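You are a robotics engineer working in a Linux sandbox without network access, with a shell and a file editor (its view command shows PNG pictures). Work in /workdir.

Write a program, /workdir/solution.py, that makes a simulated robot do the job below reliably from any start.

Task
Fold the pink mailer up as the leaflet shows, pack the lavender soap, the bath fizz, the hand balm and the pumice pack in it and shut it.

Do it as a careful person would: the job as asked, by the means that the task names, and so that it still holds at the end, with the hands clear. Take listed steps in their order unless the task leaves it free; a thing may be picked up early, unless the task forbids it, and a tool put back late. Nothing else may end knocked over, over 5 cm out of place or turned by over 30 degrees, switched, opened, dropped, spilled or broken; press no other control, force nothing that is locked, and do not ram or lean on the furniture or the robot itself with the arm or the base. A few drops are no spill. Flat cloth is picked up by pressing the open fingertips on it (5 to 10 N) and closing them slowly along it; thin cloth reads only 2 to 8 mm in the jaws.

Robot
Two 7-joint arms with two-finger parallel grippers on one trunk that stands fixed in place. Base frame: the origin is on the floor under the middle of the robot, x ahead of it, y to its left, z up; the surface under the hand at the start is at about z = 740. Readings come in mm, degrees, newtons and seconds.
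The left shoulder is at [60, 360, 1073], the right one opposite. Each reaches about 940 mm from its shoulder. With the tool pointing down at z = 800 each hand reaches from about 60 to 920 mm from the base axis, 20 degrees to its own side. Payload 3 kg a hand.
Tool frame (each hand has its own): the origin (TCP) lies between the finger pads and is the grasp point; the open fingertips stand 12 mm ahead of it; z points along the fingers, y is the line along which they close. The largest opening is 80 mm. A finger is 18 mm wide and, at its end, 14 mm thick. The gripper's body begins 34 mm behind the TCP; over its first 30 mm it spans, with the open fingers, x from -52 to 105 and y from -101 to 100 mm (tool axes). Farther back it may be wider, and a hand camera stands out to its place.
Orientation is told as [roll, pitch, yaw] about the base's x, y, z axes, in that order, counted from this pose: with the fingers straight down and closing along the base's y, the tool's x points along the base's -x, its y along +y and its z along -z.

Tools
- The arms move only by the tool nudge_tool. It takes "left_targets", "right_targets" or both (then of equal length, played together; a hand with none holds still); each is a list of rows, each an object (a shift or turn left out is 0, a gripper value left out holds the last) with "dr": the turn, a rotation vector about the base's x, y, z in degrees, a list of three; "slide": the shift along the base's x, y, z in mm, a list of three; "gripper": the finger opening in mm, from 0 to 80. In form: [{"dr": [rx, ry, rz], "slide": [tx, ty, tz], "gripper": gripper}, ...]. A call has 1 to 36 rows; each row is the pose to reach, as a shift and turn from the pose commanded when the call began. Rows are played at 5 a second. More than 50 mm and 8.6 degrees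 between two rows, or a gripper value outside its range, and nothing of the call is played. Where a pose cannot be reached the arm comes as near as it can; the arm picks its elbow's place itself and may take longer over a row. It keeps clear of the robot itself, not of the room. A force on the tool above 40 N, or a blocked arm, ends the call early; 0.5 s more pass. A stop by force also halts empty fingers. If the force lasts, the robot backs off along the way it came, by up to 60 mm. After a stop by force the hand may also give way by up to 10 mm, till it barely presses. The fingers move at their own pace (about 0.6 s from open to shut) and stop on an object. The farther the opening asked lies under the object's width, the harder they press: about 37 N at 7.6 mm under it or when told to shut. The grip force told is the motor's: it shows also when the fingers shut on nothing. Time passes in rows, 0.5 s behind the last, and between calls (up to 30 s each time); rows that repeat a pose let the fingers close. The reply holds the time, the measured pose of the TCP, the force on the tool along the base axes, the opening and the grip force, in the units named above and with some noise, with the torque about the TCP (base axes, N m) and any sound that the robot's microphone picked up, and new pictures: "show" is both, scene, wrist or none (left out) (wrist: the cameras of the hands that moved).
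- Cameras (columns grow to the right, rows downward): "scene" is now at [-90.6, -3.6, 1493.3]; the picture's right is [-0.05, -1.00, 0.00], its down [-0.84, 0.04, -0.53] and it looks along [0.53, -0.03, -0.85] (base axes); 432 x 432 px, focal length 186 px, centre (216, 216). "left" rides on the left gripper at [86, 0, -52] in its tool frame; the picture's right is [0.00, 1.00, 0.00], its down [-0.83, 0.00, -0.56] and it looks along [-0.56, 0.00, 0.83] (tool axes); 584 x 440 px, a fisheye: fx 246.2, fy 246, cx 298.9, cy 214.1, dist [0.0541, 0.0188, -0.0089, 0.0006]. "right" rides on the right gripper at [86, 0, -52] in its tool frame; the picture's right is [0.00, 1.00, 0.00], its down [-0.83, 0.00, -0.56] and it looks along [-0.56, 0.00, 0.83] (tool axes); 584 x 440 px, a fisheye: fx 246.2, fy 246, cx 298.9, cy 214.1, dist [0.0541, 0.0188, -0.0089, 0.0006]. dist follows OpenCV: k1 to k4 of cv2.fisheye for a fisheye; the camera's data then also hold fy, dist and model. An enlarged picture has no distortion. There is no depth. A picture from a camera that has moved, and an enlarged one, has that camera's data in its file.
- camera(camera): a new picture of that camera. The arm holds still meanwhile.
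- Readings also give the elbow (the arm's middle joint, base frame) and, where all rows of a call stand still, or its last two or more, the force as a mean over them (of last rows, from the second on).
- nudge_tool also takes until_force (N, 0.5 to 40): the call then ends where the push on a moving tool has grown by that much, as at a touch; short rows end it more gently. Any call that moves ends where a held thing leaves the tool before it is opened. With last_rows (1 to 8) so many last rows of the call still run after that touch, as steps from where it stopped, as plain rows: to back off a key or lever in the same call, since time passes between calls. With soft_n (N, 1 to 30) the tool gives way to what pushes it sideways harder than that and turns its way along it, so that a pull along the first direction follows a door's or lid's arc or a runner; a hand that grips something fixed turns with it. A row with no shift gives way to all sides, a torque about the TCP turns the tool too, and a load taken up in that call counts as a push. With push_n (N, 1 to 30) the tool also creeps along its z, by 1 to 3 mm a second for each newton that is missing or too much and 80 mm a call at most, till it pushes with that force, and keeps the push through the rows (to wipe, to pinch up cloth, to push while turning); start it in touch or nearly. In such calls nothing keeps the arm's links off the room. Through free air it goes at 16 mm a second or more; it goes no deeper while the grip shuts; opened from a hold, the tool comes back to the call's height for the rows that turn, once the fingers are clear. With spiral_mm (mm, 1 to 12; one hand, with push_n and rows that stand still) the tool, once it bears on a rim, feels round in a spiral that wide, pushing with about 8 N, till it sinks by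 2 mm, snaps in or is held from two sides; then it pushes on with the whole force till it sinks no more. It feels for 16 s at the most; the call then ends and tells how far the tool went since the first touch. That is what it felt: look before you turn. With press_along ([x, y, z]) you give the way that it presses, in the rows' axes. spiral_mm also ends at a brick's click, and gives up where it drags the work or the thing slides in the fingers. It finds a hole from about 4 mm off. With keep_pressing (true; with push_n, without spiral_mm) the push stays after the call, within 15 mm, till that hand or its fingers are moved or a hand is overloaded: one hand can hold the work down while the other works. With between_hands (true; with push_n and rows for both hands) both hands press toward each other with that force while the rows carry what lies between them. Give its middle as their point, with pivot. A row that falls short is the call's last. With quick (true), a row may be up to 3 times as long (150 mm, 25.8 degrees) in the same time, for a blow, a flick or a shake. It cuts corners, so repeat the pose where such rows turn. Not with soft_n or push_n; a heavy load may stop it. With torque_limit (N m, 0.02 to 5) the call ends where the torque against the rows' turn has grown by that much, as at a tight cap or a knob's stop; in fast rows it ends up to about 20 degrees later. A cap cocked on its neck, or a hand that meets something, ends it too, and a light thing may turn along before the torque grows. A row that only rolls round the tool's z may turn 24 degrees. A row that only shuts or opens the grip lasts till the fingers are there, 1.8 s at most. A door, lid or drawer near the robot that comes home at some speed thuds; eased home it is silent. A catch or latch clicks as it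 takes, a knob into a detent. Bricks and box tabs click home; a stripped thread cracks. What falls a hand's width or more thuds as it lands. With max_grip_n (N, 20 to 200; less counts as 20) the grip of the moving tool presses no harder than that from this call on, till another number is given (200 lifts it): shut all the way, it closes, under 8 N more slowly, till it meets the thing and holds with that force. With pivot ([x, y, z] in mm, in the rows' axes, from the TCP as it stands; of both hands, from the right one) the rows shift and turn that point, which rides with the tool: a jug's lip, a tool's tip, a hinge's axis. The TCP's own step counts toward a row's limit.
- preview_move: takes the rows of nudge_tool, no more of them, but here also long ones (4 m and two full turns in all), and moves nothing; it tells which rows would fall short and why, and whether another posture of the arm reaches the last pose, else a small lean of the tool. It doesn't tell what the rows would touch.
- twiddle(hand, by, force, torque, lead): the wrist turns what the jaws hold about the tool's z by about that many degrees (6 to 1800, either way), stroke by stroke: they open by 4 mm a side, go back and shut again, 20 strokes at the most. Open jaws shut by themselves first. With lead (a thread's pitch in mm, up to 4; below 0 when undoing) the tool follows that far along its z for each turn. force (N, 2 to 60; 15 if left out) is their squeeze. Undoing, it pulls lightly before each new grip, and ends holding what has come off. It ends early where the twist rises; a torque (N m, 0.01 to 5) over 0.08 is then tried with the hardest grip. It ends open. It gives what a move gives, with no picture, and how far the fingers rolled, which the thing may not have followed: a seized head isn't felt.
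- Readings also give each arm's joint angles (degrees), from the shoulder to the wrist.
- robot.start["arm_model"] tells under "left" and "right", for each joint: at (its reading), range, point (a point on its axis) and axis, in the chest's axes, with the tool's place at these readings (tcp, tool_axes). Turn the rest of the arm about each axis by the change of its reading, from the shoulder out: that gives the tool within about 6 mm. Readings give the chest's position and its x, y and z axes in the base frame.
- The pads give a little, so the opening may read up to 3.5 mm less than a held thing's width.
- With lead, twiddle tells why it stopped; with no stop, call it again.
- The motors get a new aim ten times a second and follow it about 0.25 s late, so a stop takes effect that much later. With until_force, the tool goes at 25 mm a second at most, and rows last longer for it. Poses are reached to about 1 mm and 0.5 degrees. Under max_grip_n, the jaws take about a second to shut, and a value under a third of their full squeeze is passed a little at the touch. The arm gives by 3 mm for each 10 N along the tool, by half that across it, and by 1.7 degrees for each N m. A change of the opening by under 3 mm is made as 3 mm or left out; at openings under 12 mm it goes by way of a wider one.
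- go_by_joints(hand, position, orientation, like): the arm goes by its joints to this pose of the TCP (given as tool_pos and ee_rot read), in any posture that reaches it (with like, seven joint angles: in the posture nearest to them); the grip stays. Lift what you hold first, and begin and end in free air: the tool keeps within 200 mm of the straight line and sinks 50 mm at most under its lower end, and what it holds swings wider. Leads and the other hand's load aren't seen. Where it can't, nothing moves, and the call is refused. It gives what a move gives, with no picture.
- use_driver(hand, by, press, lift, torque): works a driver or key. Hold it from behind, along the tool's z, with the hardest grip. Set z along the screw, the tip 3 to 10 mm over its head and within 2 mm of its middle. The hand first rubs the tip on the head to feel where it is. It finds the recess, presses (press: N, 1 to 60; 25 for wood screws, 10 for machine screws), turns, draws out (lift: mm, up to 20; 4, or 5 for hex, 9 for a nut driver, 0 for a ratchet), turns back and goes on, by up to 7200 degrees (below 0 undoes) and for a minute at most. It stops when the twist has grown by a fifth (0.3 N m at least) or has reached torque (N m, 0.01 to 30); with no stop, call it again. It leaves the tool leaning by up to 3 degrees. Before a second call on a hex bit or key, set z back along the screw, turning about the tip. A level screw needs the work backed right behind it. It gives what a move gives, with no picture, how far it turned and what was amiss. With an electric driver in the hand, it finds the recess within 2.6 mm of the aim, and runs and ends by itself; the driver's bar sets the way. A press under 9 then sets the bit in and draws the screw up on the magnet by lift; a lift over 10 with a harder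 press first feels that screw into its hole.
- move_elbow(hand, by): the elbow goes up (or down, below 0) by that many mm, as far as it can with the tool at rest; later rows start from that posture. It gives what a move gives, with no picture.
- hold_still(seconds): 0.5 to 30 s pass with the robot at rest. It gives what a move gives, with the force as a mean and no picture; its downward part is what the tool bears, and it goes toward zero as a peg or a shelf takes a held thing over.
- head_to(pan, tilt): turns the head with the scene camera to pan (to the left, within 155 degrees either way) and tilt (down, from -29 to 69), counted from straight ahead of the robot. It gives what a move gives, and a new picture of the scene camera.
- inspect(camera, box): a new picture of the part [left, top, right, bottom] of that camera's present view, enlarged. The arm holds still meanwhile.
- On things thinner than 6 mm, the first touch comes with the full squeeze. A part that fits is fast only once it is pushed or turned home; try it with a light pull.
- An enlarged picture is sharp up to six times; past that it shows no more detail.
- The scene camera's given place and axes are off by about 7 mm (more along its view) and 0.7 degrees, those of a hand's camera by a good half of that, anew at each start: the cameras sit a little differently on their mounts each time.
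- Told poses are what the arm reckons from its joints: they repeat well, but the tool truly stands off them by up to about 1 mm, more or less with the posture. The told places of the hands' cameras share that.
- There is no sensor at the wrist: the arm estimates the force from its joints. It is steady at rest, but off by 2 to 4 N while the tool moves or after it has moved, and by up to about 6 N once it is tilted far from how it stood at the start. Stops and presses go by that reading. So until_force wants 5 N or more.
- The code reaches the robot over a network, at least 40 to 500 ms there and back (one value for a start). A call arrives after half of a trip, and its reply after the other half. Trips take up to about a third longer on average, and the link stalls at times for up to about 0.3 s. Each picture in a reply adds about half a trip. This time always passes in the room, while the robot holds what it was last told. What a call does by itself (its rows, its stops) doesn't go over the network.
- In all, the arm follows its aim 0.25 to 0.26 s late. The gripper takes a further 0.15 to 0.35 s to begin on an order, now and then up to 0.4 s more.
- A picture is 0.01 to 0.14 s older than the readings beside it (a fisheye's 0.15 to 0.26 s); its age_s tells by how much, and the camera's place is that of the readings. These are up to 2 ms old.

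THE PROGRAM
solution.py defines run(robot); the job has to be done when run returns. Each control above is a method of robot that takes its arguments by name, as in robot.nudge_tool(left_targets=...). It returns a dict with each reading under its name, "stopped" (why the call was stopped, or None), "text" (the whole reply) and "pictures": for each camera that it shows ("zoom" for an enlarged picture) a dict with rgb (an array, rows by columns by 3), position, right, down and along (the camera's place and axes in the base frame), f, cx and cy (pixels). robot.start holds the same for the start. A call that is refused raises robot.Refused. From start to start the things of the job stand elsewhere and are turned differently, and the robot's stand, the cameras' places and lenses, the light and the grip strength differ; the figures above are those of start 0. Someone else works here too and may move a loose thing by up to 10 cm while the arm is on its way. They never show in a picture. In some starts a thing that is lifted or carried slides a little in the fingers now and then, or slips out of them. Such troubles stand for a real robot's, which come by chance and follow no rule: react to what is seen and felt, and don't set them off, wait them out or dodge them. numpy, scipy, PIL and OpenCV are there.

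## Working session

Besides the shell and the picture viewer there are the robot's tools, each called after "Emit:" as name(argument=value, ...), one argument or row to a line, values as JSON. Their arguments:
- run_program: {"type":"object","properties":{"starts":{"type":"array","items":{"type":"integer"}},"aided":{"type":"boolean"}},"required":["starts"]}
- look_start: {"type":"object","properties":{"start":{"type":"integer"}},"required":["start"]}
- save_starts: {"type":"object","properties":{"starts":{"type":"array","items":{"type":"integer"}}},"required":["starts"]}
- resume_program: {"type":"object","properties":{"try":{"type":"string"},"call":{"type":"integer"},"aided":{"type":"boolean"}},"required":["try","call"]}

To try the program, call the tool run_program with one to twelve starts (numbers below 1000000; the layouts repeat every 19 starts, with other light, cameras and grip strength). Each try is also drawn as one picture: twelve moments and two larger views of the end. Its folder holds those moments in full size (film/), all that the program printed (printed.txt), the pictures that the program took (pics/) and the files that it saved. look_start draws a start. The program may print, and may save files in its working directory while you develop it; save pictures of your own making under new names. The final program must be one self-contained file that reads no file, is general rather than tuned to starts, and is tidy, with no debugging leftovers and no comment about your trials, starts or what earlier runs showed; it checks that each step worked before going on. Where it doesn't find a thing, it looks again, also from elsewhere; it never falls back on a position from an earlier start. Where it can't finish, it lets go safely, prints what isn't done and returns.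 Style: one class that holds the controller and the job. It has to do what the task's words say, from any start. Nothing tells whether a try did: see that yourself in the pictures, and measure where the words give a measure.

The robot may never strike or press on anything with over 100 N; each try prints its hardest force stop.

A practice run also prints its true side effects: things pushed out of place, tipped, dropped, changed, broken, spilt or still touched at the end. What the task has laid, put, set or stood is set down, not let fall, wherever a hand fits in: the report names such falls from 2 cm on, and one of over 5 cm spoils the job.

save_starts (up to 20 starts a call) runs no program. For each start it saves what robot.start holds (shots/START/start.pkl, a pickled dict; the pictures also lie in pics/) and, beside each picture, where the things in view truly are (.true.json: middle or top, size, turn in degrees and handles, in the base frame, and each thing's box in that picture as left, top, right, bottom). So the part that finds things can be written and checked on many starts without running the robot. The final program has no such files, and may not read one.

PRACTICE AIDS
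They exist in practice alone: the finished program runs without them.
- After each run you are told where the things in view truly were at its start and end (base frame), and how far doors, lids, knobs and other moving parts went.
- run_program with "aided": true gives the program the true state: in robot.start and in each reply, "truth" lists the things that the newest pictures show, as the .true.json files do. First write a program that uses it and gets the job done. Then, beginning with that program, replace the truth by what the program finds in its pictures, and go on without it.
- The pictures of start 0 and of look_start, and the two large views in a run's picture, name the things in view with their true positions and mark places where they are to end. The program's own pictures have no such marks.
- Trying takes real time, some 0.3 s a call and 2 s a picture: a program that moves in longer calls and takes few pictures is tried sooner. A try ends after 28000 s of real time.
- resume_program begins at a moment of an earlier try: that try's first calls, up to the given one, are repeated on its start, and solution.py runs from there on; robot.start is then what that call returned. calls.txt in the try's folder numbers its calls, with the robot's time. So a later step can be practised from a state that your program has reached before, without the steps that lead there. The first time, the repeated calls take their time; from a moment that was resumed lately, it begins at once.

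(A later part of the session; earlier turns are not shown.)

Emit:
resume_program(
  try="047_start11",
  call=90,
  aided=true,
)

```text
start 11: the program ran to its end; ended at 341 s after 56 calls; force stops 1, the hardest at 40 N; side effects: gift box left dust is still touched; gift box left inner is still touched; gift soap is still touched; picture: runs/053_start11/film.png
truly, at the start (base frame, mm): pink mailer middle [482.0, -4.0, 741.0], turned -88.0 degrees; lavender soap middle [384.0, 219.0, 749.0], turned 143.0 degrees; pink mailer inside top [486.0, -4.0, 743.0], turned -88.0 degrees; bath fizz middle [403.0, 371.0, 749.0], turned -88.0 degrees; hand balm middle [430.0, -338.0, 749.0], turned -157.0 degrees; pumice pack middle [571.0, -418.0, 749.0], turned -167.0 degrees; pink mailer right inner wall middle [488.0, -195.0, 741.0], turned to -0.0 degrees (shut 90.0, open 0.0); pink mailer right wall top middle [487.0, -164.0, 741.0], turned to -0.0 degrees (shut 90.0, open 0.0); pink mailer right outer wall middle [486.0, -132.0, 741.0], turned to -0.0 degrees (shut 90.0, open 0.0); pink mailer left inner wall middle [476.0, 187.0, 741.0], turned to -0.0 degrees (shut 90.0, open 0.0); pink mailer left wall top middle [477.0, 156.0, 741.0], turned to -0.0 degrees (shut 90.0, open 0.0); pink mailer right back ear middle [565.0, -119.0, 741.0], turned to 0.0 degrees (shut 90.0, open 0.0); pink mailer right front ear middle [407.0, -124.0, 741.0], turned to -0.0 degrees (shut 90.0, open 0.0); pink mailer left back ear middle [558.0, 116.0, 741.0], turned to 0.0 degrees (shut 90.0, open 0.0); pink mailer left outer wall middle [478.0, 123.0, 741.0], turned to -0.0 degrees (shut 90.0, open 0.0); pink mailer left lid wing middle [639.0, 109.0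, 741.0], turned to 0.0 degrees (shut 90.0, open 0.0)
truly, at the end (base frame, mm): pink mailer middle [502.0, -81.0, 742.0], turned -91.0 degrees; lavender soap middle [467.0, 25.0, 808.0], turned 179.0 degrees; pink mailer inside top [506.0, -81.0, 743.0], turned -91.0 degrees; bath fizz middle [569.0, 470.0, 749.0], turned 0.0 degrees; hand balm middle [481.0, -470.0, 749.0], turned 180.0 degrees; pumice pack middle [571.0, -418.0, 749.0], turned -167.0 degrees; pink mailer left front ear middle [475.0, 15.0, 769.0], turned to 89.4 degrees (shut 90.0, open 0.0); pink mailer left wall top middle [504.0, 14.0, 799.0], turned to 92.4 degrees (shut 90.0, open 0.0); pink mailer left outer wall middle [504.0, 18.0, 771.0], turned to 89.6 degrees (shut 90.0, open 0.0); pink mailer left inner wall middle [504.0, 11.0, 771.0], turned to 88.0 degrees (shut 90.0, open 0.0); pink mailer left back ear middle [533.0, 14.0, 769.0], turned to 89.5 degrees (shut 90.0, open 0.0); pink mailer left lid wing middle [534.0, 7.0, 850.0], turned to 85.2 degrees (shut 90.0, open 0.0); pink mailer front wall middle [450.0, -80.0, 770.0], turned to 89.4 degrees (shut 90.0, open 0.0); pink mailer back wall middle [553.0, -82.0, 771.0], turned to 90.7 degrees (shut 90.0, open 0.0); pink mailer lid middle [553.0, -82.0, 849.0], turned to -0.5 degrees (shut 90.0, open 0.0); pink mailer tuck flap middle [552.0, -82.0, 925.0], turned to 1.0 degrees (shut 90.0, open 0.0)
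truly, parts that move: pink mailer right inner wall turns from 90 (shut) to 0 (open) degrees: -0 at the start, -0 to 109.8 on the way, 89.1 at the end; pink mailer right wall top turns from 90 (shut) to 0 (open) degrees: -0 at the start, -0 to 98.4 on the way, 90.2 at the end; pink mailer right outer wall turns from 90 (shut) to 0 (open) degrees: -0 at the start, -0 to 90.4 on the way, 89.5 at the end; pink mailer left inner wall turns from 90 (shut) to 0 (open) degrees: -0 at the start, -0 to 110.2 on the way, 88 at the end; pink mailer left wall top turns from 90 (shut) to 0 (open) degrees: -0 at the start, -0 to 99 on the way, 92.4 at the end; pink mailer right back ear turns from 90 (shut) to 0 (open) degrees: 0 at the start, 0 to 0 on the way, 0 at the end; pink mailer right front ear turns from 90 (shut) to 0 (open) degrees: -0 at the start, -0 to 89.9 on the way, 89.4 at the end; pink mailer left back ear turns from 90 (shut) to 0 (open) degrees: 0 at the start, -1 to 121 on the way, 89.5 at the end
64] F [2 1 1] w0 box [1 1 3] 0 fw=88 lbe=71 lfe=86 liw=13.3 llw=30 low=24 lwt=17.2 rfe=89 riw=89.1 row=90 rwt=90.2
roll l tip [ 82 -10  92] F [1 0 8] w50 box [2 0 2] 0 fw=88 lbe=90 lfe=90 liw=7.5 llw=137 low=90 lwt=18.9 rfe=89 riw=89.1 row=90 rwt=90.2
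roll l tip [ 55 -10  45] F [ 2 -2  6] w50 box [1 1 2] 0 fw=88 lbe=90 lfe=90 liw=13.7 llw=140 low=90 lwt=99.0 rfe=89 riw=89.1 row=90 rwt=90.2
roll l tip [ 87 -11  21] F [-1 -3  3] w27 box [1 1 2] 0 fw=88 lbe=90 lfe=90 liw=58.3 llw=134 low=90 lwt=98.9 rfe=89 riw=89.1 row=90 rwt=90.2
pinch l tip [ 95 -10  18] F [-1 -4  9] w9 box [1 1 2] 0 fw=87 lbe=90 lfe=90 liw=110.2 llw=119 low=90 lwt=69.9 rfe=89 riw=89.1 row=90 rwt=90.2
  note: heard: click
load l tip [ 95 -10  17] F [ 2 -7 26] w9 box [1 0 2] -1 fw=87 lbe=90 lfe=90 liw=99.5 llw=120 low=90 lwt=80.9 rfe=89 riw=89.1 row=90 rwt=90.2
seat l tip [ 95 -11  17] F [ 0 -1  0] w18 box [1 1 2] -1 fw=88 lbe=89 lfe=89 liw=97.9 llw=117 low=90 lwt=81.3 rfe=89 riw=89.1 row=90 rwt=90.2
again l tip [ 94 -10  15] F [ 0 -3  2] w9 box [1 1 2] 0 fw=88 lbe=89 lfe=89 liw=94.0 llw=122 low=90 lwt=86.5 rfe=89 riw=89.1 row=90 rwt=90.2
load l tip [ 95 -11  15] F [-4 -6 21] w9 box [0 0 2] 0 fw=88 lbe=89 lfe=89 liw=94.0 llw=121 low=90 lwt=86.5 rfe=89 riw=89.1 row=90 rwt=90.2
seat l tip [ 95 -11  15] F [1 0 0] w18 box [1 0 2] 0 fw=88 lbe=89 lfe=89 liw=93.1 llw=118 low=90 lwt=86.2 rfe=89 riw=89.1 row=90 rwt=90.2
again l tip [ 95 -11  16] F [-2 -2  1] w9 box [1 0 2] 0 fw=88 lbe=89 lfe=89 liw=91.6 llw=122 low=90 lwt=88.9 rfe=89 riw=89.1 row=90 rwt=90.2
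jerk l tip [105 -11  16] F [-7 -3  2] w26 box [-1  0  2] 0 fw=88 lbe=89 lfe=89 liw=92.1 llw=114 low=90 lwt=88.4 rfe=89 riw=89.1 row=90 rwt=90.2
seat l tip [104 -11  15] F [-5 -5 18] w25 box [-1 -1  2] 0 fw=88 lbe=89 lfe=89 liw=90.4 llw=114 low=90 lwt=90.1 rfe=89 riw=89.1 row=90 rwt=90.2
open t=322 [470.0, 0.0, 745.0] -90.0 2 fw=89 lfe=89 liw=90 llw=79 low=90 lwt=90 rfe=89 riw=89 row=90 rwt=90
tray t=330 [470.0, 0.0, 741.0] -90.0 0 lfe=89 liw=90 llw=79 low=90 lwt=90 rfe=89 riw=89 rlw=-1 row=90 rwt=90
  note: stopped in row 16 (left hand): the force on the tool passed its limit at 40 N (the readings are from after the stop); the commanded pose is now the measured one
 left [466.8, 26.7, 789.2] [-1.1, -0.3, -0.1] err [0. 0. 0.] F [-0.2, -0.5, 5.7] w 33.0
 right [431.0, -328.9, 1032.1] [0.1, -0.1, 0.3] err [1.  1.1 0.1] F [0.6, -0.3, 2.1] w 30.0
[-19.4, 46.3, 54.5, 126.5, -62.7, 40.4, 79.9] [-121.1, 44.8, 129.0, 150.9, -36.8, 66.0, 34.2]
ABORT short
```

```bash
cd /workdir; ls; ls runs | tail -8; cat runs/053_start11/printed.txt
```

```text
__pycache__
dev
mk.sh
pics
runs
shots
solution.py
start0
survey.py
046_start11
047_start11
048_start11
049_start11
050_start11
051_start11
052_start11
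053_start11
walls t=219 [471.0, 0.0, 742.0] -90.0 0 bw=91 fw=86 lid=3 rfe=90 riw=59 rlw=-1 row=90 rwt=98 tf=1
pinch r tip [96 -9 18] F [ 4 -2  7] w9 box [0 2 1] 0 bw=91 fw=85 lid=3 rfe=90 riw=109.8 row=90 rwt=70.3
load r tip [95 -9 18] F [ 7 -6 25] w9 box [0 2 1] 0 bw=91 fw=85 lid=3 rfe=90 riw=108.9 row=90 rwt=71.2
seat r tip [96 -9 18] F [1 0 1] w18 box [0 2 1] 0 bw=91 fw=85 lid=3 rfe=89 riw=103.1 row=90 rwt=75.9
  note: heard: click
again r tip [ 95 -10  17] F [ 3  0 -2] w9 box [0 2 2] 0 bw=91 fw=88 lid=4 rfe=90 riw=96.1 row=90 rwt=84.4
load r tip [ 95 -10  17] F [-2 -2 18] w9 box [0 2 1] 0 bw=91 fw=88 lid=4 rfe=89 riw=95.8 row=90 rwt=84.7
seat r tip [ 96 -10  17] F [ 0  1 -1] w18 box [0 2 1] 0 bw=91 fw=88 lid=3 rfe=89 riw=95.0 row=90 rwt=84.3
again r tip [ 95 -10  17] F [ 4  0 -1] w9 box [0 2 2] 0 bw=91 fw=88 lid=3 rfe=90 riw=93.6 row=90 rwt=86.9
jerk r tip [106 -10  17] F [-1  0  1] w25 box [3 1 2] 0 bw=91 fw=88 lid=3 rfe=89 riw=93.6 row=90 rwt=86.4
seat r tip [106 -10  14] F [-2 -1 12] w25 box [3 1 1] 0 bw=91 fw=88 lid=3 rfe=89 riw=90.0 row=90 rwt=90.3
open t=242 [472.0, -1.0, 742.0] -90.0 0 fw=88 lbe=-1 lid=3 rfe=89 riw=89 rlw=-1 row=90 rwt=90 tf=1
took r tip [-69 -53  27] F [-1  1  1] w3 box [0 0 2] 0 bw=91 fw=88 lid=-2 rfe=89 riw=89.1 row=90 rwt=90.2
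took t=253 [471.0, 0.0, 742.0] -90.0 1 bw=91 fw=88 lfe=-1 lid=-2 rfe=89 riw=89 rlw=-1 row=90 rwt=90
fe l tip [ 61 -31  20] F [-1  0  2] w80 box [ 0 -1  3] 0 fw=88 lfe=165 rfe=89 riw=89.1 row=90 rwt=90.2
fe rest l tip [151 -25  98] F [-1  0  1] w80 box [0 0 2] 0 bw=91 fw=88 lfe=86 rfe=89 riw=89.1 row=90 rwt=90.2
low l tip [133  80  23] F [-1  1  3] w0 box [ 0 -1  2] 0 fw=88 rfe=89 riw=89.1 row=90 rwt=90.2
be l tip [94 18 25] F [ 4 -1  8] w0 box [5 3 1] -3 fw=88 lbe=93 lfe=86 llw=51 rfe=89 riw=89.1 row=90 rwt=90.2
be rest l tip [197  10 118] F [ 1 -1  1] w0 box [0 0 2] 0 bw=91 fw=88 llw=23 rfe=89 riw=89.1 row=90 rwt=90.2
be2 l tip [74 24 25] F [ 5 -1  3] w80 box [7 7 2] -5 fw=87 lbe=121 lfe=86 rfe=89 riw=89.1 row=90 rwt=90.2
dwelt t=285 [478.0, -7.0, 742.0] -95.0 0 fw=87 lbe=121 lfe=86 liw=1 lwt=1 rfe=89 riw=89 row=90 rwt=90
be2 rest l tip [151   9  98] F [-1  2  1] w80 box [ 0 -1  2] 0 bw=88 fw=88 lbe=69 llw=30 rfe=89 riw=89.1 row=90 rwt=90.2
ears t=288 [470.0, 0.0, 742.0] -90.0 0 bw=88 fw=88 lbe=69 liw=1 llw=30 lwt=1 rfe=89 riw=89 row=90 rwt=90
tilt l tip [240 -11  51] F [0 0 3] w0 box [ 5 -1 38] 0 bw=88 fw=88 lid=-4 rfe=89 riw=89.1 row=90 rwt=90.2
under l tip [196 -10  52] F [0 0 2] w0 box [ 5 -1 37] 0 bw=88 fw=88 lbe=69 rfe=89 riw=89.1 row=90 rwt=90.2
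down l tip [178 -10  64] F [2 1 1] w0 box [1 1 3] 0 fw=88 lbe=71 lfe=86 liw=13.3 llw=30 low=24 lwt=17.2 rfe=89 riw=89.1 row=90 rwt=90.2
roll l tip [ 82 -10  92] F [1 0 8] w50 box [2 0 2] 0 fw=88 lbe=90 lfe=90 liw=7.5 llw=137 low=90 lwt=18.9 rfe=89 riw=89.1 row=90 rwt=90.2
roll l tip [ 55 -10  45] F [ 2 -2  6] w50 box [1 1 2] 0 fw=88 lbe=90 lfe=90 liw=13.7 llw=140 low=90 lwt=99.0 rfe=89 riw=89.1 row=90 rwt=90.2
roll l tip [ 87 -11  21] F [-1 -3  3] w27 box [1 1 2] 0 fw=88 lbe=90 lfe=90 liw=58.3 llw=134 low=90 lwt=98.9 rfe=89 riw=89.1 row=90 rwt=90.2
pinch l tip [ 95 -10  18] F [-1 -4  9] w9 box [1 1 2] 0 fw=87 lbe=90 lfe=90 liw=110.2 llw=119 low=90 lwt=69.9 rfe=89 riw=89.1 row=90 rwt=90.2
  note: heard: click
load l tip [ 95 -10  17] F [ 2 -7 26] w9 box [1 0 2] -1 fw=87 lbe=90 lfe=90 liw=99.5 llw=120 low=90 lwt=80.9 rfe=89 riw=89.1 row=90 rwt=90.2
seat l tip [ 95 -11  17] F [ 0 -1  0] w18 box [1 1 2] -1 fw=88 lbe=89 lfe=89 liw=97.9 llw=117 low=90 lwt=81.3 rfe=89 riw=89.1 row=90 rwt=90.2
again l tip [ 94 -10  15] F [ 0 -3  2] w9 box [1 1 2] 0 fw=88 lbe=89 lfe=89 liw=94.0 llw=122 low=90 lwt=86.5 rfe=89 riw=89.1 row=90 rwt=90.2
load l tip [ 95 -11  15] F [-4 -6 21] w9 box [0 0 2] 0 fw=88 lbe=89 lfe=89 liw=94.0 llw=121 low=90 lwt=86.5 rfe=89 riw=89.1 row=90 rwt=90.2
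seat l tip [ 95 -11  15] F [1 0 0] w18 box [1 0 2] 0 fw=88 lbe=89 lfe=89 liw=93.1 llw=118 low=90 lwt=86.2 rfe=89 riw=89.1 row=90 rwt=90.2
again l tip [ 95 -11  16] F [-2 -2  1] w9 box [1 0 2] 0 fw=88 lbe=89 lfe=89 liw=91.6 llw=122 low=90 lwt=88.9 rfe=89 riw=89.1 row=90 rwt=90.2
jerk l tip [105 -11  16] F [-7 -3  2] w26 box [-1  0  2] 0 fw=88 lbe=89 lfe=89 liw=92.1 llw=114 low=90 lwt=88.4 rfe=89 riw=89.1 row=90 rwt=90.2
seat l tip [104 -11  15] F [-5 -5 18] w25 box [-1 -1  2] 0 fw=88 lbe=89 lfe=89 liw=90.4 llw=114 low=90 lwt=90.1 rfe=89 riw=89.1 row=90 rwt=90.2
open t=322 [470.0, 0.0, 745.0] -90.0 2 fw=89 lfe=89 liw=90 llw=79 low=90 lwt=90 rfe=89 riw=89 row=90 rwt=90
tray t=330 [470.0, 0.0, 741.0] -90.0 0 lfe=89 liw=90 llw=79 low=90 lwt=90 rfe=89 riw=89 rlw=-1 row=90 rwt=90
  note: stopped in row 16 (left hand): the force on the tool passed its limit at 40 N (the readings are from after the stop); the commanded pose is now the measured one
 left [466.8, 26.7, 789.2] [-1.1, -0.3, -0.1] err [0. 0. 0.] F [-0.2, -0.5, 5.7] w 33.0
 right [431.0, -328.9, 1032.1] [0.1, -0.1, 0.3] err [1.  1.1 0.1] F [0.6, -0.3, 2.1] w 30.0
[-19.4, 46.3, 54.5, 126.5, -62.7, 40.4, 79.9] [-121.1, 44.8, 129.0, 150.9, -36.8, 66.0, 34.2]
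ABORT short
```

```bash
cd /workdir; cat dev/lib0.py; cat dev/tail.py; cat mk.sh
```

```text
import numpy as np, cv2, json, pickle
from scipy.spatial.transform import Rotation as Rot
R0=np.diag([-1.,1.,-1.])
def rot(axis,deg):
    a=np.array({'x':(1,0,0),'y':(0,1,0),'z':(0,0,1)}[axis] if isinstance(axis,str) else axis,float)
    return Rot.from_rotvec(a/np.linalg.norm(a)*np.radians(deg)).as_matrix()
def rpy(r,p,y): return Rot.from_euler('xyz',[r,p,y],degrees=True).as_matrix()@R0
def T(p=(0,0,0),R=None):
    M=np.eye(4); M[:3,3]=p
    if R is not None: M[:3,:3]=R
    return M
def rv(R): return Rot.from_matrix(R).as_rotvec(degrees=True)
def split(R,h):
    d=R[:,2]; ax=np.cross([0,0,-1.],d); n=np.linalg.norm(ax)
    lean=ax/n*np.arctan2(n,-d[2]) if n>1e-9 else np.zeros(3)
    Q=Rot.from_rotvec(-lean).as_matrix()@R@R0
    mid=-85 if h=='left' else 85
    return lean,(np.degrees(np.arctan2(Q[1,0],Q[0,0]))-mid+180)%360-180+mid
def blend(A,B,t,h):
    (la,ya),(lb,yb)=split(A[:3,:3],h),split(B[:3,:3],h)
    return T(A[:3,3]+(B[:3,3]-A[:3,3])*t,Rot.from_rotvec(la+(lb-la)*t).as_matrix()@rot('z',ya+(yb-ya)*t)@R0)
def turn(A,B,h):
    R=[blend(A,B,t,h)[:3,:3] for t in np.linspace(0,1,9)]
    return 8*max(np.linalg.norm(rv(b@a.T)) for a,b in zip(R,R[1:]))
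KNOWN=('time','left_','right_','chest','head pan','left joints allow','right joints allow','stops so far')
class Base:
    strict=True
    def __init__(s,robot):
        s.robot=robot; s.last=robot.start
        s.cmd={h:s.pose(h) for h in ('left','right')}
    def pose(s,h): return T(s.last[h+'_tool_pos'],rpy(*s.last[h+'_ee_rot']))
    def force(s,h): return np.array(s.last[h+'_wrist_force'])
    def play(s,paths,grip=None,mm=45,deg=8,**kw):
        """paths: {hand:[poses]} equal lengths."""
        grip=dict(grip or {}); grips={h:[] for h in paths}
        rows={h:[] for h in paths}; prev={h:s.cmd[h] for h in paths}
        for k in range(len(next(iter(paths.values())))):
            n=1
            for h in paths:
                if isinstance(paths[h][k],tuple): paths[h][k],grip[h]=paths[h][k]
                A,B=prev[h],paths[h][k]
                n=max(n,int(np.ceil(np.linalg.norm(A[:3,3]-B[:3,3])/mm-1e-6)),int(np.ceil(turn(A,B,h)/deg-1e-6)))
            for h in paths:
                rows[h]+=[blend(prev[h],paths[h][k],(i+1)/n,h) for i in range(n)]; prev[h]=paths[h][k]; grips[h]+=[grip.get(h)]*n
        N=len(next(iter(rows.values())))
        for a in range(0,N,36):
            args={}
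            for h in rows:
                C=s.cmd[h]
                args[h+'_targets']=[dict(slide=(P[:3,3]-C[:3,3]).round(3).tolist(),dr=rv(P[:3,:3]@C[:3,:3].T).round(3).tolist(),**({} if g is None else {'gripper':float(g)})) for P,g in zip(rows[h][a:a+36],grips[h][a:a+36])]
            s.last=s.robot.nudge_tool(**args,**kw)
            note=[l for l in s.last['text'].split('\n') if not l.startswith(KNOWN)]
            if [l for l in note if 'as was asked' not in l]: print('  note:',' | '.join(l for l in note if 'as was asked' not in l)[:300])
            if s.last['stopped'] or any('commanded pose' in l or 'out of reach' in l for l in note):
                for h in rows: s.cmd[h]=s.pose(h)
                if 'until_force' not in kw and s.strict and 'left the tool' not in s.last['text']: s.rep(); print(s.last['left_joint angles'],s.last['right_joint angles']); raise RuntimeError('short')
                return False
            for h in rows: s.cmd[h]=rows[h][a:a+36][-1]
        return True
    def go(s,h,P,grip=None,**kw):
        return s.play({h:P if isinstance(P,list) else [P]},{h:grip} if grip is not None else None,**kw)
    def rep(s,tag=''):
        for h in s.cmd:
            print(tag,h,s.last[h+'_tool_pos'],s.last[h+'_ee_rot'],'err',(s.pose(h)[:3,3]-s.cmd[h][:3,3]).round(1),'F',s.last[h+'_wrist_force'],'w',s.last[h+'_width'])
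    def truth(s,r=None):
        return {t['name'].replace('pink mailer ',''):t for t in (r or s.last).get('truth',[])}
    def angles(s,r=None):
        t=s.truth(r)
        return {''.join(w[0] for w in n.split()) if ' ' in n else n:v['now'] for n,v in t.items() if 'now' in v}
def project(pic,P):
    P=np.asarray(P,float)-pic['position']
    x,y,z=P@np.array(pic['right']),P@np.array(pic['down']),P@np.array(pic['along'])
    if pic.get('model')=='fisheye':
        r=np.hypot(x,y)+1e-9; th=np.arctan2(r,z); k=pic['dist']
        d=th*(1+k[0]*th**2+k[1]*th**4+k[2]*th**6+k[3]*th**8)
        return np.stack([pic['cx']+pic['f']*d*x/r,pic['cy']+pic['fy']*d*y/r],-1)
    z=np.where(z>1,z,1e-3)
    return np.stack([pic['cx']+pic['f']*x/z,pic['cy']+pic['f']*y/z],-1)
def unit(v): v=np.array(v,float); return v/np.linalg.norm(v)
def hand(tip,d=(0,0,-1),cam=(0,-1,0),off=(0,0,12)):
    z=unit(d); x=unit(np.array(cam,float)-z*(z@np.array(cam,float))); R=np.column_stack([x,np.cross(z,x),z])
    return T(np.array(tip,float)-R@np.array(off,float),R)
def sd(a): return np.sin(np.radians(a))
def cd(a): return np.cos(np.radians(a))
class Dev(Base):
    def frame(s,r=None):
        t=s.truth(r); m=t['pink mailer']; A=[(0,0)]; Q=[m['centre'][:2]]
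        for n,p in {'back wall':(0,51.6),'front wall':(0,-51.6),'left outer wall':(-98.3,0),'right outer wall':(98.3,0)}.items():
            if n in t: A.append(p); Q.append(t[n]['pivot'][:2])
        for n,p,par in (('left wall top',(-156.3,0),'left outer wall'),('right wall top',(156.3,0),'right outer wall'),('left inner wall',(-163,0),'left wall top'),('right inner wall',(163,0),'right wall top'),('lid',(0,109.4),0),('tuck flap',(0,209.1),0),('left lid wing',(-86.9,157.8),0),('right lid wing',(86.9,157.8),0),('left back ear',(-94.9,81.3),0),('right back ear',(94.9,81.3),0),('left front ear',(-94.9,-81.3),0),('right front ear',(94.9,-81.3),0)):
            if n in t and t[n]['pivot'][2]<743: A.append(p); Q.append(t[n]['pivot'][:2])
        A,Q=np.array(A,float),np.array(Q); a0,b0=A.mean(0),Q.mean(0); H=(A-a0).T@(Q-b0)
        a=np.degrees(np.arctan2(H[0,1]-H[1,0],H[0,0]+H[1,1])) if np.abs(A).max()>90 else m['yaw']
        R=rot('z',a); s.B=T([*(b0-R[:2,:2]@a0),740],R); return s.B
    def see(s,tag='',cam='scene',zoom=0,at=(0,0,30)):
        r=s.robot.camera(camera=cam); t=s.truth(r); m=t.get('pink mailer',{})
        s.A=s.angles(r); s.seen=r
        print(tag,'t=%.0f'%s.last['time'],m.get('centre'),m.get('yaw'),m.get('tilt'),' '.join('%s=%.0f'%kv for kv in sorted(s.A.items()) if abs(kv[1])>.5))
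        if zoom:
            c=(s.B@[*at,1])[:3]; pic=r['pictures'][cam]; uv=project(pic,c); k=np.linalg.norm(project(pic,c+zoom*np.array(pic['right']))-uv)
            s.robot.inspect(camera=cam,box=[int(uv[0]-k),int(uv[1]-k),int(uv[0]+k),int(uv[1]+k)])
    def loc(s,h): return np.linalg.inv(s.B)@s.pose(h)
    def st(s,tag,h):
        L=s.loc(h); print(tag,h,'tip',(L@[0,0,12,1])[:3].round(1),'F',(s.B[:3,:3].T@s.force(h)).round(1),'w',s.last[h+'_width'],' '.join('%s=%.0f'%kv for kv in sorted(s.angles().items()) if abs(kv[1])>.5))
    def tip(s,h,off=(0,0,12)): return (s.loc(h)@[*off,1])[:3]
    def lc(s,h): return np.linalg.inv(s.B)@s.cmd[h]
    def sh(s,h,d,grip=None,**kw): return s.mv(h,T(d)@s.lc(h),grip,**kw)
    def press(s,h,n=4,down=20):
        s.sh(h,(0,0,-down),until_force=6,mm=1.5); z=s.tip(h)[2]
        if n: s.sh(h,(0,0,-n))
        return z
    def mv(s,h,P,grip=None,**kw):
        return s.go(h,[s.B@p for p in P] if isinstance(P,list) else s.B@P,grip,**kw)
    def free(s,up=25):
        s.play({h:[T((0,0,up))@s.cmd[h]] for h in s.cmd})
        for h in s.cmd: s.cmd[h]=s.pose(h)
_run=run
def run(robot):
    try: _run(robot)
    except RuntimeError as e: print('ABORT',e)
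cat dev/lib0.py dev/job.py dev/r.py dev/tail.py > solution.py; python3 -m py_compile solution.py
```

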